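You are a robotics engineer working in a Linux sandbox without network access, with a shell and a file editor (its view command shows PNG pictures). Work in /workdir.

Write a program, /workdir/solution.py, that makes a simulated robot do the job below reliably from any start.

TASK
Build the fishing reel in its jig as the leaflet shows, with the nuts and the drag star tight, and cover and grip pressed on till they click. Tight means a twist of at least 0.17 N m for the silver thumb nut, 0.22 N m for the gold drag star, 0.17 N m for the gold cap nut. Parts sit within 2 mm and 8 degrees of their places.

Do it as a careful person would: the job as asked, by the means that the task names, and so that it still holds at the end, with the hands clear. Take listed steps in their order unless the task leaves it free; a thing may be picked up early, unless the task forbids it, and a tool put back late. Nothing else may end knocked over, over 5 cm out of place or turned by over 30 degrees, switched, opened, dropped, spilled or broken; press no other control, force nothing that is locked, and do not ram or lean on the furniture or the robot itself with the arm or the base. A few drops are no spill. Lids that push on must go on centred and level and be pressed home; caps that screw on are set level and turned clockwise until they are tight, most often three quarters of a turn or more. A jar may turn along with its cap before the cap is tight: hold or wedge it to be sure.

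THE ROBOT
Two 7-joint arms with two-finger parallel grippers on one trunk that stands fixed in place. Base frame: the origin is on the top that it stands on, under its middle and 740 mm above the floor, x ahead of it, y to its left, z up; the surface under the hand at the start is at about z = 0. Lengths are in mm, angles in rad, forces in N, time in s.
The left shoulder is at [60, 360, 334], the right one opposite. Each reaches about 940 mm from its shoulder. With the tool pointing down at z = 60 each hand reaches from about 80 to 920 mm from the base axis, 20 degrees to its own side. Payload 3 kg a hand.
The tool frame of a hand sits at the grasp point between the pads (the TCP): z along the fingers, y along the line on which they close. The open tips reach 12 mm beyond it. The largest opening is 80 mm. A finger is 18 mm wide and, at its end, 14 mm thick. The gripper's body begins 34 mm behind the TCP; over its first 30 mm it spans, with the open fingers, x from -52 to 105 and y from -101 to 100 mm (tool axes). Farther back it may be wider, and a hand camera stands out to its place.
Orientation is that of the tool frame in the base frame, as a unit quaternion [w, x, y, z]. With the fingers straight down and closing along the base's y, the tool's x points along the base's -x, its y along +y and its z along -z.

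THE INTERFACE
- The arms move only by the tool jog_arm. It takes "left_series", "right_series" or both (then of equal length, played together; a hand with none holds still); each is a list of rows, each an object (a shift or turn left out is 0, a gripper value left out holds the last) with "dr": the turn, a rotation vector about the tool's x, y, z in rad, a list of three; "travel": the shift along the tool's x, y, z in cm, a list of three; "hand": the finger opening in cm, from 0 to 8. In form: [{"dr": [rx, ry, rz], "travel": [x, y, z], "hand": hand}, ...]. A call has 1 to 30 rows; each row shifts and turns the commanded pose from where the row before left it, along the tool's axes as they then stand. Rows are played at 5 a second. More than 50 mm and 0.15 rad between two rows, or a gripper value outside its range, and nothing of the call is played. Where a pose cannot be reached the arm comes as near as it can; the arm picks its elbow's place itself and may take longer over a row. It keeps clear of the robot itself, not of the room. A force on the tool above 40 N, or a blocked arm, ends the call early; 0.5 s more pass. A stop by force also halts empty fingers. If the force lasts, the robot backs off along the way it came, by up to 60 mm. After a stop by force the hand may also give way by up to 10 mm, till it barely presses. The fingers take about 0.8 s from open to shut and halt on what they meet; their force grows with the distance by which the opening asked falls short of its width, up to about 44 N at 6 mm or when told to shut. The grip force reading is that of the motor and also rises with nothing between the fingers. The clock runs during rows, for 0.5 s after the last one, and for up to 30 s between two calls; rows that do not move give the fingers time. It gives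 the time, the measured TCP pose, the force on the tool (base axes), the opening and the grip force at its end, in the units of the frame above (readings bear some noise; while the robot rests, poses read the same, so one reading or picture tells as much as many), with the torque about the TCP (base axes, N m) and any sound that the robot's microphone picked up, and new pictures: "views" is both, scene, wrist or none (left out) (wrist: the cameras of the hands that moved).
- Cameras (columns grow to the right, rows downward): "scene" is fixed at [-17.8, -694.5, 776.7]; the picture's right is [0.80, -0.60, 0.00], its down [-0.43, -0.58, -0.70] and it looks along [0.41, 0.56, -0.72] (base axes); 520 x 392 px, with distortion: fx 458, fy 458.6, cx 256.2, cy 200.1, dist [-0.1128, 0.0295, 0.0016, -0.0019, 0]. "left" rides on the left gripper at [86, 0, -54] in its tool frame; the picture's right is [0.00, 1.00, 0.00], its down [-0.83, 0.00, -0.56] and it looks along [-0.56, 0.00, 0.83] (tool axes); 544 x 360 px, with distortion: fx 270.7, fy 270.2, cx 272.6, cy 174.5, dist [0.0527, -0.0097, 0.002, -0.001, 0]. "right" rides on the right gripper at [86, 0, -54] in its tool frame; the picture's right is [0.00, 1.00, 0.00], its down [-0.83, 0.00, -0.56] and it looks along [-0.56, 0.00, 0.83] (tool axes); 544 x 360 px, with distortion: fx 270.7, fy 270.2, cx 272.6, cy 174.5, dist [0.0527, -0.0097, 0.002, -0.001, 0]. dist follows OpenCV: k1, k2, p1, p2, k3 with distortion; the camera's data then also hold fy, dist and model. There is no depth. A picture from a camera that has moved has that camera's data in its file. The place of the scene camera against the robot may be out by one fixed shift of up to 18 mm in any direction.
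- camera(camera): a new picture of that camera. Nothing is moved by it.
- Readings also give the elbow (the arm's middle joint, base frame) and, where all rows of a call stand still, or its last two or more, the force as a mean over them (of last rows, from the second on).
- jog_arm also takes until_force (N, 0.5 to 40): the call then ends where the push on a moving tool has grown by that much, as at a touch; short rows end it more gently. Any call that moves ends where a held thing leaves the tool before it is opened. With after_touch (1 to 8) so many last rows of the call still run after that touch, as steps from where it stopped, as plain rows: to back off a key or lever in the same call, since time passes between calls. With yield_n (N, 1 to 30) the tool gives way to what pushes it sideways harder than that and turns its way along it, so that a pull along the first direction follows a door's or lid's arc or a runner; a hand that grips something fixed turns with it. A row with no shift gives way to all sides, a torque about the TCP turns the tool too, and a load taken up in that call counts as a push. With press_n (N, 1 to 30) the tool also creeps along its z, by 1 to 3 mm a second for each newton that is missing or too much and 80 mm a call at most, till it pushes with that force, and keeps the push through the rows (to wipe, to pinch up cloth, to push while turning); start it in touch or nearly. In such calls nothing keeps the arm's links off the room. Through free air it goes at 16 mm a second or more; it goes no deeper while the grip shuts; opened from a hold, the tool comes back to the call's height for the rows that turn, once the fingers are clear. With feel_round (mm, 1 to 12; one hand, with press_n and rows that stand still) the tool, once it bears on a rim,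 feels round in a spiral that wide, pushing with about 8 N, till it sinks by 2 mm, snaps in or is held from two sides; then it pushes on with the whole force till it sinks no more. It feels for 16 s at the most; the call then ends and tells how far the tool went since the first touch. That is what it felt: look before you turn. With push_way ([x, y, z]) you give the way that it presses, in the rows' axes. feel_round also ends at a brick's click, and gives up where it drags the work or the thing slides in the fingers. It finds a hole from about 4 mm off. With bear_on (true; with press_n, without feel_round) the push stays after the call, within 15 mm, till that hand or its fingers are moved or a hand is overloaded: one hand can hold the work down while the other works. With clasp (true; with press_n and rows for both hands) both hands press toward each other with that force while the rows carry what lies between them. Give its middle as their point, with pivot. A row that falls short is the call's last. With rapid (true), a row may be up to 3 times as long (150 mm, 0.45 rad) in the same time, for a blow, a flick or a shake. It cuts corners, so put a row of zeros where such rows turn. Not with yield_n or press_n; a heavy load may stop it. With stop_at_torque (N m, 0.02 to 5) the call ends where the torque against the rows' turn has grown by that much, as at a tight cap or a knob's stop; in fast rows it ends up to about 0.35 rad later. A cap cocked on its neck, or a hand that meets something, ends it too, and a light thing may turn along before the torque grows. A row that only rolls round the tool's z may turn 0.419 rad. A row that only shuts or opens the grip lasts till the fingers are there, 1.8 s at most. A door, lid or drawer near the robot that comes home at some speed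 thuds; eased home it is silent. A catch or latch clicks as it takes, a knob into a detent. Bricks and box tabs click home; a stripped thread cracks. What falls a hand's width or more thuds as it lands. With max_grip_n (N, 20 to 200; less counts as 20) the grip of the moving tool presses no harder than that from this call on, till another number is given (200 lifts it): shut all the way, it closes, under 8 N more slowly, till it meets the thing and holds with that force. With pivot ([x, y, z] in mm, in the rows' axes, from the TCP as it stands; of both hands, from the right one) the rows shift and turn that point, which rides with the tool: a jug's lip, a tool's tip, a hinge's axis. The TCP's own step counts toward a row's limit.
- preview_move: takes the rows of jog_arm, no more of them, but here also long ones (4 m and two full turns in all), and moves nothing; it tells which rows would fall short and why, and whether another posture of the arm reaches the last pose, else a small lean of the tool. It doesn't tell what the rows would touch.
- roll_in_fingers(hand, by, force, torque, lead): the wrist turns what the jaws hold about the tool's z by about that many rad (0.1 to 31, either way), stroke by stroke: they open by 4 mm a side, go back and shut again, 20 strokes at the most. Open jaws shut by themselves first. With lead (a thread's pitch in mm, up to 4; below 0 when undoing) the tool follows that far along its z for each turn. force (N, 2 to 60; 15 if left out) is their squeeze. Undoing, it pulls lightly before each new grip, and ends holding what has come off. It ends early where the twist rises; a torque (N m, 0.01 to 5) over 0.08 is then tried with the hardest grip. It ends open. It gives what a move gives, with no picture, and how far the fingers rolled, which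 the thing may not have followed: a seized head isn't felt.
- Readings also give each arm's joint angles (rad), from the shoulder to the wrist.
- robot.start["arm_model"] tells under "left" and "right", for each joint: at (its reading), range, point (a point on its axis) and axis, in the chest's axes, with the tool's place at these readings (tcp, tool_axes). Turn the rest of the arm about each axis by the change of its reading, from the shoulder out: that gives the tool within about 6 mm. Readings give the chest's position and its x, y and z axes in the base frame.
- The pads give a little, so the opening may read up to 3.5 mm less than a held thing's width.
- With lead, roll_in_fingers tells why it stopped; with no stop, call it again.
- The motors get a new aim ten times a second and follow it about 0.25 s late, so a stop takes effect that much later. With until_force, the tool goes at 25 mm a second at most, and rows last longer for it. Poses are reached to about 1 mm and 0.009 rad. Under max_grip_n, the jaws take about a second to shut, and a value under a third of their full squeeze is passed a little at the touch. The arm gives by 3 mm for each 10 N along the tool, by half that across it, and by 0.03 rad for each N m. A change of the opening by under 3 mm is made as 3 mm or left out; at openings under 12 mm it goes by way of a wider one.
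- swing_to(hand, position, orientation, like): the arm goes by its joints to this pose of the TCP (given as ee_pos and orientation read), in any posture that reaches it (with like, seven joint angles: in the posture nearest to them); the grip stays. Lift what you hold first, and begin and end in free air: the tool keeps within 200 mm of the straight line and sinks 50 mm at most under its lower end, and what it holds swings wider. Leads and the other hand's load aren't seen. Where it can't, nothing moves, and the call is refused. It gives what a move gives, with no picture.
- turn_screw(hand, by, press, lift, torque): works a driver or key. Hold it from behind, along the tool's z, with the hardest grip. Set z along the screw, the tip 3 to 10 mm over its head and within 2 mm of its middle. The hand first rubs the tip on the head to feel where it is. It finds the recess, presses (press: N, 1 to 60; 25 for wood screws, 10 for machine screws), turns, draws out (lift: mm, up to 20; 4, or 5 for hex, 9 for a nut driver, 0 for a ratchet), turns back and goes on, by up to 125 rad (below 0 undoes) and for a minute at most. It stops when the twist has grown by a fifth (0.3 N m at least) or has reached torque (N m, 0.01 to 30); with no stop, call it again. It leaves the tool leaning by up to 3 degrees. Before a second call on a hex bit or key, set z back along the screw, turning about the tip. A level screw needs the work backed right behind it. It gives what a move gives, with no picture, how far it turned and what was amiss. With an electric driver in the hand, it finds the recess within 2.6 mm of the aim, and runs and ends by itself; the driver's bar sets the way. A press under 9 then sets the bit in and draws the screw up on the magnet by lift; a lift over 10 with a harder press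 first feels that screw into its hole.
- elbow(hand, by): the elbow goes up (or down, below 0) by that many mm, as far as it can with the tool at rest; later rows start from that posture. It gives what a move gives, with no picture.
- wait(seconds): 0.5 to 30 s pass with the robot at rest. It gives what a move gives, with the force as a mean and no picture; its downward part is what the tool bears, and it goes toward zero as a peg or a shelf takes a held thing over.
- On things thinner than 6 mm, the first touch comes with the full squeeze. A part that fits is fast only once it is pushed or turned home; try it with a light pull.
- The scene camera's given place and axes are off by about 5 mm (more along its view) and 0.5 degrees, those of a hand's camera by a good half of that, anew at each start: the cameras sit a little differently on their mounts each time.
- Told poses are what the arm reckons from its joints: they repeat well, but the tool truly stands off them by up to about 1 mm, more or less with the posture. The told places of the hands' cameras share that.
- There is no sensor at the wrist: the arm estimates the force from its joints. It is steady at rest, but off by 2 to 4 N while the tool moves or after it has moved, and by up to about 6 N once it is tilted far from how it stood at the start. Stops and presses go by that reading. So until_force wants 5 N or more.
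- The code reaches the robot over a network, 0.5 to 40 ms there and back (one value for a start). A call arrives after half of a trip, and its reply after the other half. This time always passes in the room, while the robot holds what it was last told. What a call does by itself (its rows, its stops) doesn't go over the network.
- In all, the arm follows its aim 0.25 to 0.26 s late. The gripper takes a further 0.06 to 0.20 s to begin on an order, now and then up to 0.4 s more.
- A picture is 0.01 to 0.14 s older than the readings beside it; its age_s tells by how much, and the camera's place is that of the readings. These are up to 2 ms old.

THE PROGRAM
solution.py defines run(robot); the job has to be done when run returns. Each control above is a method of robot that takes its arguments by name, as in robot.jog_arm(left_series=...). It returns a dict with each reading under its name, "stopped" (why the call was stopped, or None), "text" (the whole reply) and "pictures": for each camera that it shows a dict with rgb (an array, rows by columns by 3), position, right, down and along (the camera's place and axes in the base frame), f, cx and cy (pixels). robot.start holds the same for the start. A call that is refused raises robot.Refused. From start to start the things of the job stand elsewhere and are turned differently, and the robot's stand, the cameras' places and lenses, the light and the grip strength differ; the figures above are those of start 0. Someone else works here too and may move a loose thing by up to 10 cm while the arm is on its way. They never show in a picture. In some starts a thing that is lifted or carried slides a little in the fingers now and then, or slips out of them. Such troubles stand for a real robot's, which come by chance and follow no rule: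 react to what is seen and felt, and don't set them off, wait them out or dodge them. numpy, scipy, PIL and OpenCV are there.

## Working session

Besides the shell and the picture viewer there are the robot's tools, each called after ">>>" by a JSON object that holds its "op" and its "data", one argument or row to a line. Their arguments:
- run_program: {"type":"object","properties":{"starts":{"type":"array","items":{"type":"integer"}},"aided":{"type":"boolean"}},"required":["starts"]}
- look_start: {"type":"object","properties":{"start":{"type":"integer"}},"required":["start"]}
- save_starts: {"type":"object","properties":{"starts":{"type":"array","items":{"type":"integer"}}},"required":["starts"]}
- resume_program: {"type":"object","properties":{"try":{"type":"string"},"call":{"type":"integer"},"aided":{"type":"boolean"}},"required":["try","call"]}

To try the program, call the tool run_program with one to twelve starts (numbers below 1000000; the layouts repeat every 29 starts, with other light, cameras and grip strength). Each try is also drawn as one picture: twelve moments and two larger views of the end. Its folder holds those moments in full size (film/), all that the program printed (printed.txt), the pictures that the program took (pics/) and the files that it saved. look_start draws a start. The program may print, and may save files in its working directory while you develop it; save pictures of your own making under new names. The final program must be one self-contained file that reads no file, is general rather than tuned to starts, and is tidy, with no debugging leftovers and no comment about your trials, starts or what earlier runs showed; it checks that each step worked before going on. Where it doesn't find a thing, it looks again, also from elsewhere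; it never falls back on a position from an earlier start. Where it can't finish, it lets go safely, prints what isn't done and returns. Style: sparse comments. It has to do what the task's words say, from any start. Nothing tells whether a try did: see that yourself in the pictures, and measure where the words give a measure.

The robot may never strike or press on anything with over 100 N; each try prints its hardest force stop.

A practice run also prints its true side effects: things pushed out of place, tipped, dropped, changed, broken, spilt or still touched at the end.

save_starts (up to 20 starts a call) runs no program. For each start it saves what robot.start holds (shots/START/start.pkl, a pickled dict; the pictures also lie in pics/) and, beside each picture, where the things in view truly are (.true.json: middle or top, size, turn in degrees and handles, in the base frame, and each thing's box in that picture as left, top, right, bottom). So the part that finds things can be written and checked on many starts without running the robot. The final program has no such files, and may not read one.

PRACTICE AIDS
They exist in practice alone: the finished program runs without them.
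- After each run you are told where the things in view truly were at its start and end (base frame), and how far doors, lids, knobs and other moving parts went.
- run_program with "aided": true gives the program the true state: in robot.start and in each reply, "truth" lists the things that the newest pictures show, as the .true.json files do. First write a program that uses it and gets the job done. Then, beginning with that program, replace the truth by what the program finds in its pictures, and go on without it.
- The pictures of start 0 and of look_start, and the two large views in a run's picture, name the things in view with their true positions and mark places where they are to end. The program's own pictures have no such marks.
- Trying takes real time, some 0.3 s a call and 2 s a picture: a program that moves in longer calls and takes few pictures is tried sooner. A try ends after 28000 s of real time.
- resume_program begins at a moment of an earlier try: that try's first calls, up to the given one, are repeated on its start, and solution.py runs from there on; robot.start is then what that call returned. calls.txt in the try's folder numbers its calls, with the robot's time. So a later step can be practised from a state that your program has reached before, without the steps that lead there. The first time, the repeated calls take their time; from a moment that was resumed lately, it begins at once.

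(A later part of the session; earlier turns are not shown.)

```bash
cd /workdir; cat dev/grasp.py dev/bench.py
```

```text
# How far the hand moves with a sideways push on a thread, in mm for each newton.
GIVE = np.array([0.1, 0.1, 0])


class Hand(Arm):
    """An arm, and what it does with its fingers."""

    def close_on(self, kind, width, force=GENTLE):
        self.grip(0, force)
        if not -3.5 < self.gap - width < 2:
            raise Trouble(f"the {kind} is not held as it should be")

    def take(self, part, hold, width):
        """Come down on the part and grip it."""
        tool = part.pose @ hold
        self.move(shifted(tool, Z * 30), shifted(tool, Z * 12), until_force=12)
        self.jog(tool, step=3, until_force=8)
        if self.tool[2, 3] - tool[2, 3] > 2.5:
            raise Trouble(f"something is in the way at the {part.kind}")
        self.close_on(part.kind, width)
        log("  gap", self.gap, width, self.read("finger_force"), (inv(tool) @ self.tool)[:3, 3], self.read("contact_force"))  #D
        self.room.remove(part)
        held = inv(self.tool) @ part.pose
        self.load, self.load_gap, self.load_down = part, self.gap, -tool[2, :3]
        self.load_pose = self.load_seen = shifted(held, Y * (inv(hold)[1, 3] - held[1, 3]))
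        view = self.look()
        if part.kind == "head plate":
            view.screen([])
            turned = turned_to_holes(view.tool @ self.load_pose, [view], SHAFT, np.arange(-15, 15.1, 0.5))
            log("  holes", np.degrees(yaw_of(turned @ inv(view.tool @ self.load_pose))))  #D
            self.load_pose = self.load_seen = inv(view.tool) @ turned
        self.load_seen = self.sight_load(view, np.outer([-2, -1, 1, 2], Z), 0)

    def sight_load(self, view, shifts, doubt):
        """Where the picture shows the load: as last seen, or after one of the shifts."""
        shape, spread, reaches = self.load.shape, (0.5, 0.3, 1, 0.003, 0.04, 0.003), (3, 2, 1.5, 1.5)
        view.screen([])
        guesses = view.tool @ shifted(self.load_seen, shifts)
        guesses = [view.tool @ self.load_seen, *guesses[np.argsort(-total(shape, guesses, [view]))[:3]]]
        fits = [refine(shape, guess, [view], spread, reaches, 0.01, axes=view.tool) for guess in guesses]
        marks = [likeness(self.load.kind, fit, [view]) - doubt * (k > 0) for k, fit in enumerate(fits)]
        DEV["marks"] = marks  #D
        return inv(view.tool) @ fits[np.argmax(marks)]

    def has_slid(self, view):
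        """Whether the picture shows the load to have slid between the pads, as by its weight; if so, follow it."""
        shape, ways = self.load.shape, unit(np.array([self.load_down, -view.tool[2, :3]]) * [1, 0, 1])
        seen = self.sight_load(view, np.vstack([np.outer(np.arange(2, 13), way) for way in ways]), 0.1)
        before, now = (apply(view.tool @ place, shape.corners) for place in (self.load_seen, seen))
        shift, pixels = (np.linalg.norm(d, axis=1).mean() for d in (now - before, view.project(now) - view.project(before)))
        log("   held", (now - before).mean(0) @ view.tool[:3, :3], "px", pixels, DEV["marks"], "true", off_truth(Thing(self.load.kind, view.tool @ self.load_pose), view.tool))  #D
        note(view, "held", [Thing(self.load.kind, view.tool @ seen)])  #D
        if shift < 2 or pixels < 3:
            return False
        log("   SLID")  #D
        self.load_pose, self.load_seen = seen @ inv(self.load_seen) @ self.load_pose, seen
        return True

    def let_go(self, height):
        """Open the fingers a little, and rise to the height."""
        self.load = None
        self.grip(max(self.gap + 7, 13))
        self.jog(shifted(self.aim, Z * max(10, height - self.aim[2, 3])), step=12, until_force=15)

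    def withdraw(self):
        rises = np.arange(0, 151, 30)
        rise = rises[(np.minimum(self.tool_room(shifted(self.tool, rises[:, None] * Z)), 13) - rises / 100).argmax()]
        if rise:
            self.jog(shifted(self.aim, Z * rise), step=10, until_force=15)

    def lowest_hover(self, tool, q, rise):
        """The lowest free place over the tool pose, and the posture for it."""
        tools = shifted(tool, (rise + np.arange(0, 130, 8.0))[:, None] * Z)
        joints, slack = self.chain.solve(tools, q, rounds=20)
        ok = (self.free_room(joints, self.other.home) > 12) & (slack > 0.03)
        best = ok.argmax() if ok.any() else max((slack > 0.03).sum() - 1, 0)
        return tools[best], joints[best]

    def hover_over(self, tool, q, rise):
        hover, q = self.lowest_hover(tool, q, rise)
        self.other.park()
        self.travel(q, hover)

    def lower(self, height):
        """Go straight down; False if the load bears on something before."""
        for _ in range(12):
            reply = self.jog(shifted(self.aim, Z * (height - self.aim[2, 3])), step=2, until_force=8)  #D-reply
            level = self.tool[2, 3]
            log("   lower", level - height, self.read("contact_force"), bool(reply["stopped"]), heard(reply))  #D
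            if level < height + 1:
                return True
            self.jog(shifted(self.aim, Z * (level - 2.5 - self.aim[2, 3])), step=1.25)
            if self.tool[2, 3] > level - 1:
                break
        return False

    def feel(self, centre):
        """Bear lightly on the rim and circle outward until the load sinks."""
        level, angles = self.tool[2, 3], np.sqrt(np.arange(20, 1000, 14.0))
        spiral = centre + np.c_[np.cos(angles), np.sin(angles)] * angles[:, None] * 0.1
        for arc in np.array_split(spiral, len(spiral) // 3):
            self.jog(*pose(np.c_[arc, np.full(len(arc), level - 2.2)], self.aim[:3, :3]))
            if self.tool[2, 3] < level - 1.1:
                log("   felt", self.tool[:2, 3] - centre, self.read("contact_force"))  #D
                self.jog(pose([*self.tool[:2, 3], level - 2.2], self.aim[:3, :3]))
                return True
        log("   felt nothing")  #D
        self.jog(pose([*centre, level - 1], self.aim[:3, :3]), step=1)
        return False

    def press(self, top, gap):
        """Push on the point with upright fingertips until it clicks."""
        tool = pose(top + Z * 12, align(self.aim[:3, 2], -Z) @ self.aim[:3, :3])
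        self.grip(gap)
        self.hover_over(tool, self.joints, 30)
        self.move(shifted(tool, Z * 12), until_force=10)
        self.jog(tool, step=3, until_force=7)
        pushes = 0
        for _ in range(20):
            reply = self.jog(shifted(self.aim, -Z))
            log("   press", self.tool[:3, 3] - tool[:3, 3], self.read("contact_force"), heard(reply), reply["stopped"])  #D
            pushes += self.clicks > 0
            if pushes > 2 or reply["stopped"] or self.read("contact_force")[2] > 33:
                break
        self.jog(shifted(self.aim, Z * 45), step=10)

    def leeway(self, part, hold, gap):
        """The angles, clockwise round the part, between which the open hand is free to turn."""
        angles = deg(np.arange(-216, 217, 8))
        q, slack = self.chain.rolled(self.joints, angles)
        free = (slack > 0.45) & (self.link_room(q, self.other.joints) > 2)
        free &= self.room.hand_room(part.pose @ spin(-angles) @ hold, gap, self.room.points([part]))[0] > 3
        spans = ndimage.label(free | (np.abs(angles - STROKE / 2) < STROKE / 2 + 0.01))[0]
        angles = angles[spans == spans[len(angles) // 2]]
        return max(angles[0], angles[-1] - 3 * STROKE), angles[-1]

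    def roll(self, part, hold, start, end, pace, **options):
        """Turn round the part from one (angle, height) to another; returns where it ended, and whether by a stop."""
        angles, heights = np.linspace(start, end, int(abs(end[0] - start[0]) / pace) + 2)[1:].T
        arc = shifted(part.pose @ spin(-angles) @ hold, Z * heights[:, None])
        pivot = (inv(hold)[:3, 3] * [1, 1, 0]).tolist()
        stopped = bool(self.jog(*arc, twist=0.45, pivot=pivot, rapid=pace > 0.15, **options)["stopped"])
        return np.array([end[0] + yaw_of(arc[-1] @ inv(self.tool)), end[1]]), stopped

    def wrench(self, part, hold, start, end):
        """Turn a star in short pushes; it is tight when its arms begin to roll out from between the pads."""
        gap, stages = self.gap, np.linspace(start, end, int((end[0] - start[0]) / 0.145) + 2)
        for last, stage in zip(stages, stages[1:]):
            at = self.roll(part, hold, last, stage, 0.15)[0]
            log("    push", np.degrees(at[0]), self.gap, self.read("finger_force"), self.read("torque")[2])  #D
            if self.gap < gap - 1.1:
                return at, True
        return at, False

    def grip_anew(self, part, hold, start, end, width, force):
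        """Open, turn back and grip again. A sideways push while it grips shows where the thread's axis really is."""
        pushes = self.read("contact_force")
        self.grip(1.3 * width)
        pushes -= self.read("contact_force")
        part.pose = shifted(part.pose, pushes * GIVE)
        if self.roll(part, hold, start, end, 0.42)[1] or self.link_room(self.joints, self.other.joints)[0] < -15:
            raise Trouble(f"the hand cannot turn round the {part.kind}")
        self.aim, idle = shifted(self.aim, (self.tool - self.aim)[:3, 3] / 2), self.read("contact_force")
        self.close_on(part.kind, width, force)
        part.pose = shifted(part.pose, (self.read("contact_force") - idle) * GIVE)
        DEV["side"] = pushes[:2], (self.read("contact_force") - idle)[:2]  #D

    def screw(self, part, hold, width):
        """Run the part down its thread in quick strokes, then tighten it till the pads slip. Returns whether that was felt."""
        (pitch, force), (low, high) = THREADS[part.kind], self.leeway(part, hold, 1.3 * width)
        lead, first, at = pitch / TURN, part.pose, np.array([0, (self.tool - part.pose @ hold)[2, 3]])
        needed, turned, stops = TURN * (6 if at[1] > 4.5 * pitch else at[1] / pitch - 0.7), 0.0, 0
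        log("  screw", np.degrees([low, high]), at[1], self.joints)  #D
        while turned < needed + TURN * (3 if stops < 5 else 0.4):
            easy = max(needed - 0.3 * TURN - turned, 0)
            start = np.array([low + ((turned - low + 0.05) % STROKE - 0.1) * (part.kind in SPINS), lead * max(needed - turned, 0)])
            end = start + max(min(high - start[0], easy if easy > 0.1 else STROKE), 0.3) * np.array([1, -lead - 0.2])
            self.grip_anew(part, hold, at, start, width, GENTLE if easy > 0.1 else force)
            if np.linalg.norm((part.pose - first)[:3, 3]) > 5:
                raise Trouble(f"the {part.kind} does not keep to its axis")
            if easy > 0.1:
                at, stopped = self.roll(part, hold, start, end, 0.42)
            elif part.kind in SPINS:
                at, stopped = self.wrench(part, hold, start, end)
                if stopped:
                    log("   tight at", (turned + at[0] - start[0]) / TURN, peek(self, part.kind, True))  #D
                    return True
            else:
                at, stopped = self.roll(part, hold, start, end, 0.13, **({"stop_at_torque": 0.28} if stops < 3 else {}))
                stops += stopped or stops >= 3
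            turned += max(at[0] - start[0], 0.02)
            log("   stroke", np.degrees(start[0]), np.degrees(at[0] - start[0]), stopped, turned / TURN, self.gap, self.read("finger_force"), DEV["side"], (part.pose - first)[:2, 3], self.read("torque")[2], (self.tool - part.pose @ hold)[2, 3], peek(self, part.kind, easy <= 0.1 or turned < 5))  #D
        return stops >= 3
class Bench:
    """Keeps track of where things are."""

    def __init__(self, arms, room):
        self.arms, self.room, self.scout = arms, room, Scout(arms, room)
        self.missing = LARGE + SMALL

    def overview(self, shift):
        views = []
        for arm in self.arms:
            for x, y, headings in ((310, 230, [0, 20, -20]), (430, 300, [90, -90, 180])):
                tools = view_poses(np.array([x + shift, arm.side * (y + shift), 0.0]), [480, 430], [10, 0], headings)
                for tool, q in list(zip(*self.scout.stances(arm, tools, (0.0,))[:2]))[:1]:
                    views += self.scout.look_from(arm, tool, q)
        return views

    def find_fixtures(self, views):
        room, (x, y) = self.room, self.room.jig.pose[:2, 3]
        for view in views:
            view.screen([room.jig, *room.trunk])
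        room.boards = [find_fixture(kind, x + np.arange(-90, 220, 15), y + side * np.arange(180, 400, 15), (-10, 0, 10), views)
                       for kind, side in (("left board", 1), ("right board", -1))]
        room.leaflet = find_fixture("leaflet", x + np.arange(100, 330, 15), y + np.arange(-200, 200, 15), (-8, 0, 8), views,
                                    pose(rot=turn(X * np.pi / 2)))
        for view in views:
            view.screen([room.jig, room.leaflet, *room.trunk])
        room.mat = find_mat(views, room.jig.pose[:3, 3])

    def learn(self):
        room, views = self.room, []
        for arm in self.arms:
            arm.jog(shifted(arm.tool, Z * max(0, 400 - arm.tool[2, 3])))
        for arm in sorted(self.arms, key=lambda a: a.side * a.tool[1, 3]):
            arm.park()
        for shift in (0, -50, 50):
            views += self.overview(shift)
            room.jig = find_fixture("jig", range(150, 480, 12), range(-250, 350, 12), (0, 30, 60), views)
            if quality(room.jig, views)[0] > 0.45:
                break
        else:
            raise Trouble("the jig is not to be seen")
        self.find_fixtures(views)
        for arm in self.arms:
            close = []
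            for distance, slope in [(190, 35), (190, 35), (180, 10), (260, 45), (190, 35), (230, 25), (200, 45), (200, 20)]:
                close += self.scout.look_at(room.jig.pose[:3, 3] + 60 * Z, distance, close, slope, [arm], [room.jig])
                if len(close) >= 5 and calibrate(room.jig, close) > 0.3:
                    break
            else:
                raise Trouble("the jig does not look as it should")
        self.find_fixtures(views)
        room.built.append(Thing("tail plate", room.jig.pose))
        self.search()

    def claim(self, views):
        """Look for the missing parts in these pictures."""
        for _ in range(3 if views else 0):
            for kinds in [[kind] for kind in LARGE if kind in self.missing] + [[kind for kind in self.missing if kind in SMALL]]:
                for part in find_parts(kinds, views, self.room) if kinds else ():
                    self.keep(part, self.room.parts)
                    log("  found", part.kind, part.middle, np.degrees(tilt_of(part.pose)), part.score, off_truth(part))  #D

    def search(self, kind=None):
        """Look all over the bench for a missing part, or for all of them; at last without trusting what was known."""
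        for offset in (0, 40, 20):
            if kind in self.missing if kind else self.missing:
                log("  survey for", kind, self.missing)  #D
                views = self.scout.survey(offset=offset)
                for part in list(self.room.parts) if kind and offset == 20 else ():
                    self.lose(part)
                self.claim(views)
        if kind in self.missing:
            self.room.voids.clear()

    def look_round(self, place):
        views = []
        for _ in range(3):
            views += self.scout.look_at([*place[:2], 10], 300, views, 20)
        self.claim(views)

    def lose(self, part):
        self.room.remove(part)
        self.missing.append(part.kind)

    def keep(self, part, group):
        self.missing.remove(part.kind)
        group.append(part)

    def shown(self, thing, views):
        for view in views:
            view.screen(self.room.things([thing]), thing)
        return quality(thing, views)

    def review(self, views, target):
        """Follow any neighbour of the target that these pictures show to have been moved."""
        for part in [p for p in self.room.parts if p is not target and np.linalg.norm(p.middle - target.middle) < 130]:
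            if self.shown(part, views)[1] > 0.7 and vanished(part, views):
                self.lose(part)
                for found in find_parts([part.kind], views, self.room):
                    log("  review", part.kind, part.middle, found.middle)  #D
                    if 10 < np.linalg.norm(found.middle - part.middle) < 120 and quality(found, views)[0] > 0.35:
                        self.keep(found, self.room.parts)
                        raise Trouble(f"the {part.kind} was moved")
                self.keep(part, self.room.parts)

    def inspect(self, part):
        """Find the part afresh in close pictures, and return them; none if it is not there."""
        views = []
        for slope in (40, 15, 40)[:2 + (self.room.plain_floor(part, part) is None or tilt_of(part.pose) > 0.1)]:
            views += self.scout.look_at(part.middle, 150 + part.shape.radius, views, slope, without=[part])
        self.lose(part)
        for found in find_parts([part.kind], views, self.room, part.middle) if views else ():
            self.shown(found, views)
            found = right_way_round(settle(found, views, self.room), views, self.room)
            if sharpness(part.shape, found.pose, views) > 0.08:
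                part.pose = found.pose
                self.keep(part, self.room.parts)
                self.review(views, part)
                return views
        for view in views: note(view, "gone", [part])  #D
        log("  gone", part.kind, part.middle, off_truth(part))  #D
        return []

    def stereo(self, arm, tool, q, target, without=()):
        """Two pictures of the target with the hand turned alike: one from aside, then one from the tool pose."""
        shifts = lattice(range(-75, 76, 25), range(-75, 76, 25), [10, 40, 80, 120]).reshape(-1, 3)
        tools = shifted(tool, np.vstack([np.zeros(3), shifts]))
        joints, slack = arm.chain.solve(tools, q, rounds=20)
        ways = unit(from_tools(tools, CAMERA[None])[:, 0] - target)
        rim = target + np.vstack([14 * np.eye(3), -14 * np.eye(3)[:2]])
        screens = [t for t in self.room.things(without) if np.linalg.norm(t.middle - target) < 120 + t.shape.radius]
        worth = np.minimum(np.arccos(np.clip(ways @ ways[0], -1, 1)), 0.55) + 0.3 * ways[:, 2]
        worth += self.scout.sees(arm, joints, tools, rim, screens).mean(1) - np.linalg.norm(tools[:, :3, 3] - target, axis=1) / 600
        worth[(slack < 0.05) | (arm.free_room(joints, arm.other.home) < 18)] = -np.inf
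        views = self.scout.look_from(arm, tools[worth.argmax()], joints[worth.argmax()]) if worth.max() > -np.inf else []
        arm.other.park()
        arm.travel(joints[0], tool)
        return views + [arm.look()]
```

```bash
cd /workdir; cat dev/arm.py dev/plan.py
```

```text
CLUTTER, GENTLE = 110.0, 20


class Trouble(Exception):
    """A step did not go as planned."""


class Refusal(Trouble):
    """The robot turned a call down and did not move."""


class Cramped(Trouble):
    """There is no way to do it with the usual margins."""


class Arm:
    def __init__(self, robot, readings, hand, room):
        self.robot, self.readings, self.hand, self.room = robot, readings, hand, room
        self.side = 1 if hand == "left" else -1
        self.chain = Chain(readings["arm_model"][hand], np.array(readings["chest position"]), readings["chest axes"])
        self.aim = self.tool
        self.mount, self.white = np.eye(4), white_of(readings["pictures"][hand])
        room.trunk.append(Thing("arm base", pose(self.chain.point[0] * [1, 1, 0])))
        self.other = self.load = self.load_pose = self.load_seen = self.load_gap = self.load_down = None
        self.shut, self.clicks, self.shunned, self.daring = False, 0, [], 0
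        rests = [pose([x, y * self.side, z], DOWN) for x, y, z in ((320, 360, 660), (390, 330, 380), (330, 40, 380))]
        self.rests = self.chain.solve(np.array(rests), swivel=0.0)[0]
        self.home = self.rests[0]

    def read(self, name):
        return np.array(self.readings[f"{self.hand}_{name}"])

    @property
    def tool(self):
        return pose(self.read("ee_pos"), Rotation.from_quat(self.read("orientation"), scalar_first=True).as_matrix())

    @property
    def joints(self):
        return self.read("joint angles")

    @property
    def gap(self):
        return float(self.read("finger_gap"))

    @property
    def parked(self):
        return np.abs(self.joints - self.home).max() < 0.15

    def call(self, name, **arguments):
        try:
            reply = getattr(self.robot, name)(**arguments)
        except self.robot.Refused as refusal:
            raise Refusal(f"{name} was refused: {refusal}") from None
        self.readings.update(reply)
        self.clicks += any(sound in str(reply.get("heard")) for sound in ("snap", "click"))
        return reply

    def look(self):
        picture = self.call("camera", camera=self.hand)["pictures"][self.hand]
        view = View(picture, self.hand, self.tool, self.gap, self.mount, self.white)
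        clouds = [apply(self.tool, cloud) for cloud in finger_clouds(self.gap)] + [apply(self.other.tool, BODY_CORNERS)]
        for arm, count in ((self, 13), (self.other, 19)):
            _, balls, radii = link_balls(arm.chain, arm.joints)
            clouds += [ball + radius * OUTLOOKS[::5] for ball, radius in zip(balls[0, 1:count], radii[1:])]
        for cloud in clouds:
            view.cover(view.bare, cloud, 3)
        return view

    def path(self, goals, step, twist):
        poses = [self.aim]
        for goal in goals:
            at = poses[-1]
            shift, rot = goal[:3, 3] - at[:3, 3], rotvec(at[:3, :3].T @ goal[:3, :3])
            n = int(max(1, np.ceil(np.linalg.norm(shift) / step - 0.01), np.ceil(np.linalg.norm(rot) / twist)))
            share = np.arange(1, n + 1)[:, None] / n
            poses += list(pose(at[:3, 3] + share * shift, at[:3, :3] @ turn(share * rot)))
        return np.array(poses)

    def jog(self, *goals, step=30.0, twist=0.14, **options):
        """Straight moves through the goals; the reply tells whether they were stopped."""
        poses = self.path(goals, step, twist)
        frames = poses @ pose(options.get("pivot", (0, 0, 0)))
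        rows = [{"dr": rotvec(move[:3, :3]).tolist(), "travel": (move[:3, 3] / 10).tolist()} for move in inv(frames[:-1]) @ frames[1:]]
        for i in range(0, len(rows), 30):
            reply = self.call("jog_arm", **{f"{self.hand}_series": rows[i:i + 30]}, **options)
            short = "out of reach" in reply["text"]
            if reply["stopped"] or short:
                poses = self.path(goals, 0.2, 0.003)
                poses = poses[[np.linalg.norm((poses - self.tool)[:, :3] * [60, 60, 60, 1], axis=(1, 2)).argmin()]]
                break
        self.aim = poses[-1]
        if short or "measured" in (reply["stopped"] or "") or np.linalg.norm((self.aim - self.tool)[:3, 3]) > 15:
            self.aim = self.tool
        self.mind_load()
        return reply

    def move(self, *goals, **options):
        reply = self.jog(*goals, **options)
        if reply["stopped"] or np.linalg.norm(self.tool[:3, 3] - goals[-1][:3, 3]) > 4:
            raise Trouble(f"the {self.hand} arm did not get through: {reply['stopped'] or 'out of reach'}")

    def grip(self, gap, force=GENTLE):
        self.call("jog_arm", **{f"{self.hand}_series": [{"hand": float(np.clip(gap, 0, 80)) / 10}]}, max_grip_n=force)
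        self.shut = gap == 0

    @property
    def lost_load(self):
        return bool(self.load) and self.gap < self.load_gap - 2

    def mind_load(self):
        if self.lost_load:
            raise Trouble(f"the {self.load.kind} slipped out")

    def link_room(self, q, beside):
        """Distance of the arm from the walls and tall things, and from where the robot would stop it for its own sake."""
        tools, balls, radii = link_balls(self.chain, q)
        moving, size, tall = balls[:, 6:], radii[6:], self.room.points([self.load])
        room = np.minimum(self.room.wall_distance(moving), moving[..., 2] - 10) - 5
        room = np.minimum(room, cKDTree(tall[tall[:, 2] > 40]).query(moving, distance_upper_bound=150)[0]) - size
        far_tool, far, far_radii = link_balls(self.other.chain, beside)
        far = np.vstack([far[0], apply(far_tool[0], np.array([[0, -65, -70], [0, 65, -70], [85, 0, -65], [0, 0, -20]]))])
        far_radii = np.r_[far_radii, 58, 58, 32, 55]
        own = [(np.linalg.norm(balls[:, 13:, None] - balls[:, None, :7], axis=3) - radii[13:, None] - radii[:7]).min(2) - 30,
               (np.linalg.norm(moving[:, :, None] - far, axis=3) - size[:, None] - far_radii).min(2) - 15,
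               hand_distance(into_tools(tools, balls[:, :11]), self.gap) - radii[:11] - np.repeat([22, 0], [3, 8]),
               hand_distance(into_tools(tools, far), self.gap) - far_radii - 26]
        return np.minimum(room.min(1), np.hstack(own).min(1) + self.daring)

    def postures(self, goals, swivels=(0.0, 0.6, -0.6, 1.2, -1.2)):
        """A posture for each tool pose, and its cost (infinite where there is none)."""
        best, cost = np.zeros((len(goals), 7)), np.full(len(goals), np.inf)
        for swivel in swivels:
            todo = np.flatnonzero(cost > 0.3 + abs(swivel) / 2)
            if not len(todo):
                break
            q, slack = self.chain.solve(goals[todo], swivel=swivel)
            room = self.link_room(q, self.other.home)
            new = abs(swivel) / 2 + 6 * np.maximum(0, 0.25 - slack) + np.maximum(0, 25 - room) / 12
            new += np.maximum(0, 300 - np.linalg.norm((goals[todo, :3, 3] - self.chain.point[0])[:, :2], axis=1)) / 50
            new += sum(8 * (np.abs(q - bad)[:, :6].max(1) < 0.3) for bad in self.shunned)
            new[(slack < 0.04) | (room < 2)] = np.inf
            better = new < cost[todo]
            best[todo[better]], cost[todo[better]] = q[better], new[better]
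        return best, cost

    def tool_room(self, tools):
        """Distance of the hand and its load from the things on the bench."""
        points = self.room.points([self.load])
        room = np.minimum(*self.room.hand_room(tools, self.gap, points))
        if self.load:
            held = from_tools(tools @ self.load_pose, self.load.shape.shell[::3])
            room = np.minimum(room, cKDTree(points).query(held, distance_upper_bound=30)[0].min(1) - 2)
            room = np.minimum(room, np.minimum(held[..., 2] - self.room.floor(held, 3), self.room.wall_distance(held)).min(1))
        return room

    def free_room(self, q, beside):
        return np.minimum(self.tool_room(self.chain.forward(q)[0]), self.link_room(q, beside) + 8)

    def waypoints(self, q, count):
        """Postures above and behind this one, and so many random ones round it."""
        tool = self.chain.forward(q)[0][0]
        out = unit((tool[:3, 3] - self.chain.point[0]) * [1, 1, 0])
        shifts = [up * Z + far * out for up, far in product((50, 130, 230), (-50, 0, 60, 140))]
        shifts += [-50 * tool[:3, 2], -130 * tool[:3, 2], *RANDOM.normal(40 * Z, 50, (count, 3))]
        found, slack = self.chain.solve(shifted(tool, np.array(shifts)), q, rounds=25)
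        bent = q + (self.rests[1] - q) * RANDOM.random((count, 1)) * 0.6 + RANDOM.normal(0, 0.3, (count, 7))
        return np.vstack([found[slack > 0.03], bent[self.chain.slack(bent).min(1) > 0.1]])

    def route(self, goal):
        """Postures between which the arm can swing clear of everything, ending with the goal."""
        for count, margin in ((0, 15), (30, 15), (60, 10)):
            nodes = np.vstack([self.joints, goal, self.rests, self.waypoints(self.joints, count), self.waypoints(goal, count)])
            room = self.free_room(nodes, self.other.joints)
            keep = (room > margin - 3) | (np.arange(len(nodes)) < 2)
            path = self.connect(nodes[keep], room[keep] - 3, margin)
            if path:
                return nodes[keep][path[1:]]
        raise Cramped(f"the {self.hand} arm has no free way")

    def connect(self, nodes, room, margin):
        """The shortest free chain of nodes from the first to the second; only close to a node may it be as tight as there."""
        tools = self.chain.forward(nodes)[0]
        lowest = from_tools(tools @ self.load_pose, self.load.shape.corners)[..., 2].min(1) if self.load else np.inf
        depth = np.clip(CLUTTER - np.minimum(tools[:, 2, 3] - 15, lowest), 0, 30)
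        across = np.linalg.norm(tools[:, None, :2, 3] - tools[:, :2, 3], axis=2)
        length, checked = np.linalg.norm(nodes[:, None] - nodes, axis=2) + 0.6 + across * (depth[:, None] + depth) / 2500, set()
        for _ in range(250):
            total, before = dijkstra(length, indices=0, return_predecessors=True)
            if np.isinf(total[1]):
                break
            path = [1]
            while path[0]:
                path.insert(0, before[path[0]])
            for a, b in set(zip(path, path[1:])) - checked:
                n = int(4 + np.linalg.norm(tools[a, :3, 3] - tools[b, :3, 3]) / 12 + np.abs(nodes[a] - nodes[b]).max() * 10)
                need = np.minimum(((np.arange(n)[:, None] * [1, -1] + [0, n - 1]) * 1.5 + room[[a, b]]).min(1), margin)
                if (self.free_room(np.linspace(nodes[a], nodes[b], n), self.other.joints) < need).any():
                    length[a, b] = length[b, a] = 0
                else:
                    checked.add((a, b))
            if checked.issuperset(zip(path, path[1:])):
                return path
        return None

    def travel(self, q, tool=None):
        """Swing to the posture; one that cannot be got to is shunned from then on."""
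        self.shunned.append(q)
        if not any(self.follow(self.route(q), tool) for _ in range(4)):
            raise Trouble(f"the {self.hand} arm does not keep to its way")
        self.shunned.pop()

    def follow(self, nodes, tool):
        """Go through the postures in short swings; False if the robot bends the arm otherwise on the way."""
        stops = [self.joints]
        for node in nodes:
            stops += list(np.linspace(stops[-1], node, int(np.abs(node - stops[-1])[:6].max() / 0.9) + 2)[1:])
        for last, stop in zip(stops, stops[1:]):
            if np.abs(np.subtract(*link_balls(self.chain, [self.joints, last])[1])).max() > 40:
                return False
            way = self.chain.forward(np.linspace(self.joints, stop, 6)[1:])[0]
            if tool is not None and stop is stops[-1]:
                way[-1] = tool
            try:
                self.swing(way[-1], stop)
            except Refusal:
                self.move(*way)
        return True

    def swing(self, goal, q):
        reply = self.call("swing_to", hand=self.hand, position=goal[:3, 3].tolist(), like=q.tolist(),
                          orientation=Rotation.from_matrix(goal[:3, :3]).as_quat(scalar_first=True).tolist())
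        self.aim = self.tool if reply["stopped"] else goal
        if reply["stopped"]:
            raise Trouble(f"the {self.hand} arm was stopped: {reply['stopped']}")
        self.mind_load()

    def park(self):
        if not self.parked:
            self.travel(self.home)
Plan = namedtuple("Plan", "cost arm width gap pick pick_joints goal place_joints drop hold")
RISES = np.array([0, 3, 6, 10, 14, 18, 23, 28, 34, 41, 50, 62, 76, 92, 110.0])
HOVER, STROKE = 45.0, deg(72)


@cache
def holds_of(kind, site, lean):
    """The site's frames, and the ways to set the leaning pads on it: cost, tool pose, and the frames that allow it."""
    frames = pose([*site.at, 0]) @ spin(deg(site.azimuths))
    offsets = lattice(np.arange(-9, 10, 3), [0], np.arange(site.low - 10, site.high + 13, 1.5)).reshape(-1, 3)
    tools = pose(offsets, turn(Y * deg(lean)) @ DOWN)
    line = into_tools(tools, np.arange(site.low + 0.25, site.high, 0.5)[:, None] * Z)
    touch = (np.abs(line[..., 0]) < 7.5) & (np.abs(line[..., 2] - 2) < 9.6)
    share = np.minimum(touch.sum(1) / 2 / min(site.high - site.low, 15), 1)
    middle = (line * touch[..., None]).sum(1) / np.maximum(touch.sum(1), 1)[:, None]
    costs = site.cost + 3 * (1 - share) + 0.08 * np.abs(middle[:, 0]) + 0.04 * np.abs(middle[:, 2] - 2)
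    holds = []
    for i in sorted(np.flatnonzero(share > 0.4), key=lambda i: costs[i]):
        fits = hand_distance(into_tools(frames @ tools[i], shape_of(kind).shell), site.width + 4).min(1) > 1.4
        holds += [(costs[i], tools[i], fits)] * bool(fits.any())
    return frames, holds


def downs_of(part):
    """Ways for a part to rest: as usual, else on its side."""
    sides = [down for down in part.shape.rests if abs(down @ usual_down(part.kind)) < 0.5]
    return usual_down(part.kind), *[down if part.kind in SPINS else unit(down * [1, 0, 1]) for down in sides[:1]]


def squeeze_cost(room, over):
    return np.where((room > 0.8) & (over > 0.3), 0.5 * np.maximum(0, 4 - room) ** 1.5 + np.maximum(0, 2 - over), np.inf)


class Planner:
    """Finds an arm and a hold with which a part can be both picked up and set down."""

    def __init__(self, arms, room):
        self.arms, self.room = arms, room

    def reach(self, arm, tools, rise, roll=0.0):
        """Postures for the tool poses from which the arm can rise and roll on, and their costs."""
        flat = tools.reshape(-1, 4, 4)
        q, cost = np.zeros((len(flat), 7)), np.full(len(flat), np.inf)
        stretch = np.linalg.norm(flat[:, :3, 3] - arm.chain.point[0], axis=1)
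        ok = (flat[:, 2, 2] < -0.4) & (stretch < 900)
        if ok.any():
            q[ok], cost[ok] = arm.postures(flat[ok])
        cost += np.maximum(0, stretch - 600) / 200
        for turning in range(1 + bool(roll)):
            ok = np.isfinite(cost)
            if ok.any():
                there, slack = arm.chain.rolled(q[ok], roll) if turning else arm.chain.solve(shifted(flat[ok], Z * rise), q[ok], rounds=16)
                fine = (slack > 0.05 + 0.25 * turning) & (arm.link_room(there, arm.other.home) > 2)
                cost[ok] += np.where(fine, 4 * np.maximum(0, 0.25 - slack), np.inf)
        return q.reshape(*tools.shape[:-2], 7), cost.reshape(tools.shape[:-2])

    def swept(self, tools, gap, points, rises):
        """The cost of each tool pose at each rise, for a hand that comes straight down to it."""
        room, over = self.room.hand_room(shifted(tools[:, None], rises[:, None] * Z).reshape(-1, 4, 4), gap, points, 6.0)
        room = np.minimum.accumulate(room.reshape(len(tools), -1)[:, ::-1], 1)[:, ::-1]
        return squeeze_cost(room, over.reshape(room.shape))

    def pick_costs(self, tools, width, part, others):
        gaps = np.minimum(width + np.array([14, 7]), 80)
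        costs = [self.swept(tools, gap, np.vstack([others, part.points]), np.array([0, 12, 27, HOVER]))[:, 0] for gap in gaps]
        shut = self.swept(tools, width, others, np.zeros(1))[:, 0]
        return np.min(costs, 0) + shut / 2, gaps[np.argmin(costs, 0)]

    def place_costs(self, tools, width, others, drop, roll, limit=np.inf):
        gap, costs = min(width + 6, 80), np.full((len(tools), len(RISES)), np.inf)
        ok = self.swept(tools, gap, others, RISES[RISES <= drop][-1:])[:, 0] < limit
        if ok.any():
            costs[ok] = self.swept(tools[ok], gap, others, RISES) + np.where(RISES <= drop, 0.06 * RISES, np.inf)
            for angle in np.linspace(0, roll, 4)[1:] if roll else ():
                costs[ok, 0] = np.maximum(costs[ok, 0], self.swept(tools[ok] @ spin(angle), gap, others, RISES[:1])[:, 0])
        return costs.min(1), RISES[costs.argmin(1)]

    def plan(self, part, goals, lean=0, drop=0, rise=HOVER, roll=0.0, limit=np.inf, prices=0.0):
        """The best way to bring the part to one of the goals, or None."""
        uphill = np.arctan2(part.pose[2, 1], part.pose[2, 0]) * (part.kind not in SPINS)
        starts, best = part.pose @ spin(uphill) @ twins(part.kind), None
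        others = self.room.points([part])
        ends = [others[cKDTree(places[:, :3, 3]).query(others)[0] < 260] for places in (starts, goals)]
        leans = [0] if roll else (-8, *range(-180, 180, 15))
        for price, site, slant in sorted((site.cost + abs(slant - lean) / 20, site, slant) for site in SITES[part.kind] for slant in leans):
            frames = pose([*site.at, 0]) @ spin(deg(site.azimuths))
            sides = [places[:, None] @ frames for places in (starts, goals)]
            rough = [side @ pose(Z * site.high, turn(Y * deg(slant)) @ DOWN) for side in sides]
            if price >= limit or not ((rough[0][..., 2, 2] < -0.4).any(0) & (rough[1][..., 2, 2] < -0.4).any(0)).any():
                continue
            picks = np.array([self.reach(arm, rough[0], HOVER)[1] for arm in self.arms])
            if np.isinf(picks).all():
                continue
            later, places = map(np.array, zip(*(self.reach(arm, rough[1], rise, roll) for arm in self.arms)))
            places += np.reshape(prices, (-1, 1))
            for cost, hold, fits in holds_of(part.kind, site, slant)[1]:
                cost += price - site.cost
                if roll and hold[0, 3]:
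                    continue
                up, down = costs = picks + np.where(fits, 0, np.inf), places.copy()
                gap, fall = np.zeros(up.shape[1:]), np.zeros(down.shape[1:])
                for k in np.argsort([np.isfinite(side).sum() for side in costs]):
                    least = (cost + costs[k] + costs[1 - k].min(1, keepdims=True)).min(0)
                    use = least < limit
                    costs[k][:, ~use], tools = np.inf, sides[k][use] @ hold
                    if use.any():
                        if k:
                            extra, fall[use] = self.place_costs(tools, site.width, ends[1], drop, roll, limit - least[use])
                        else:
                            extra, gap[use] = self.pick_costs(tools, site.width, part, ends[0])
                        costs[k][:, use] += extra
                totals = cost + up.min(1) + down.min(1)
                a, f = np.unravel_index(totals.argmin(), totals.shape)
                if totals[a, f] < limit:
                    s, g = up[a, :, f].argmin(), down[a, :, f].argmin()
                    q, check = self.reach(self.arms[a], sides[0][s, f] @ hold, HOVER)
                    if check < picks[a, s, f] + 2:
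                        best = Plan(totals[a, f], self.arms[a], site.width, gap[s, f], sides[0][s, f] @ hold, q,
                                    goals[g], later[a][g, f], fall[g, f], frames[f] @ hold)
                        limit = best.cost - 0.15
                    else:
                        picks[a, s, f] += 1
        return best

    def spots(self, part, down, count=3):
        """Level free places in good reach of both arms."""
        cells = lattice(np.arange(150, 520, 15), self.room.jig.pose[1, 3] + np.arange(-360, 361, 15), [0]).reshape(-1, 3)
        size = np.linalg.norm((part.shape.corners - part.shape.middle) @ align(down, -Z)[:2].T, axis=1).max() + 8
        cells[:, 2] = self.room.floor(cells, size)
        points = self.room.points([part])
        free = cKDTree(points[points[:, 2] < 110, :2]).query(cells[:, :2])[0] - size
        reach = np.array([np.linalg.norm((cells - arm.chain.point[0])[:, :2], axis=1) for arm in self.arms])
        worth = np.minimum(free, 60) - 0.3 * np.maximum(0, 350 - reach.min(0)) - 0.05 * np.maximum(0, reach.max(0) - 550)
        worth -= 30 * (np.linalg.norm((cells - part.middle)[:, :2], axis=1) < 70) * (part.pose[2, :3] @ down < -0.99)
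        worth[(cells[:, 2] != self.room.floor(cells, -size)) | (cells[:, 2] > 10) | (free < 10)] = -np.inf
        spots = []
        while len(spots) < count and np.isfinite(worth).any():
            spots.append(cells[worth.argmax()])
            worth[np.linalg.norm(cells - spots[-1], axis=1) < 90] = -np.inf
        return np.reshape(spots, (-1, 3))

    def rest_goals(self, part, down):
        """Poses in which to let the part go, and their prices: one that is turned far may fall the last of the way."""
        stance, shape, tips = pose(rot=align(down, -Z)), part.shape, [np.zeros(3)]
        corners = apply(stance, shape.corners - shape.centroid)
        feet = corners[corners[:, 2] < corners[:, 2].min() + 0.3]
        for way in (X, -X, Y, -Y)[:(2 + 2 * (part.kind in SPINS)) * int(abs(tilt_of(part.pose) - tilt_of(stance)) > 0.7)]:
            tips.append(np.cross(Z, way) * min(0.55 * np.arctan2((feet @ way).max(), -feet[0, 2]), deg(25)))
        alike = np.eye(4)[None] if abs(down[2]) > 0.9 or part.kind in SPINS else twins(part.kind, 2)
        rots = (spin(deg(np.arange(0, 360, 30)))[:, None, None] @ pose(rot=turn(tips))[:, None] @ stance @ alike).reshape(-1, 4, 4)
        lift = rots[:, :3, :3] @ shape.middle * [-1, -1, 0] - from_tools(rots, shape.corners)[..., 2:].min(1) * Z
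        goals = shifted(rots, self.spots(part, down)[:, None] + lift).reshape(-1, 4, 4)
        prices = 1.5 * (np.arange(len(goals) // len(alike)) % len(tips) > 0) + RANDOM.random(len(goals) // len(alike))
        if len(alike) > 1:
            righting = goals @ pose(shape.middle + 6 * X, turn(Y * deg(60)) @ DOWN)
            costs = np.array([self.reach(arm, righting, HOVER)[1] for arm in self.arms]).reshape(2, len(prices), -1)
            prices += np.minimum(costs.min(2), 5).sum(0) + np.minimum(costs.min((0, 2)), 10)
        return goals, np.repeat(prices, len(alike))

    def put_down(self, arm):
        """A free place for what the arm holds, and the posture for it."""
        part, others = arm.load, self.room.points()
        for down in (*downs_of(part), max(part.shape.rests, key=lambda d: -(arm.tool @ arm.load_pose)[2, :3] @ d)):
            goals, prices = self.rest_goals(part, down)
            tools = goals @ inv(arm.load_pose)
            q, cost = self.reach(arm, tools, HOVER)
            ok = np.isfinite(cost)
            if ok.any():
                cost[ok] += self.place_costs(tools[ok], arm.gap, others, 3, 0)[0] + 0.1 * np.linalg.norm(q[ok] - arm.joints, axis=1)
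                best = (cost + prices).argmin()
                if np.isfinite(cost[best]):
                    return goals[best], q[best]
        raise Cramped(f"there is no place to put the {part.kind} down")
```

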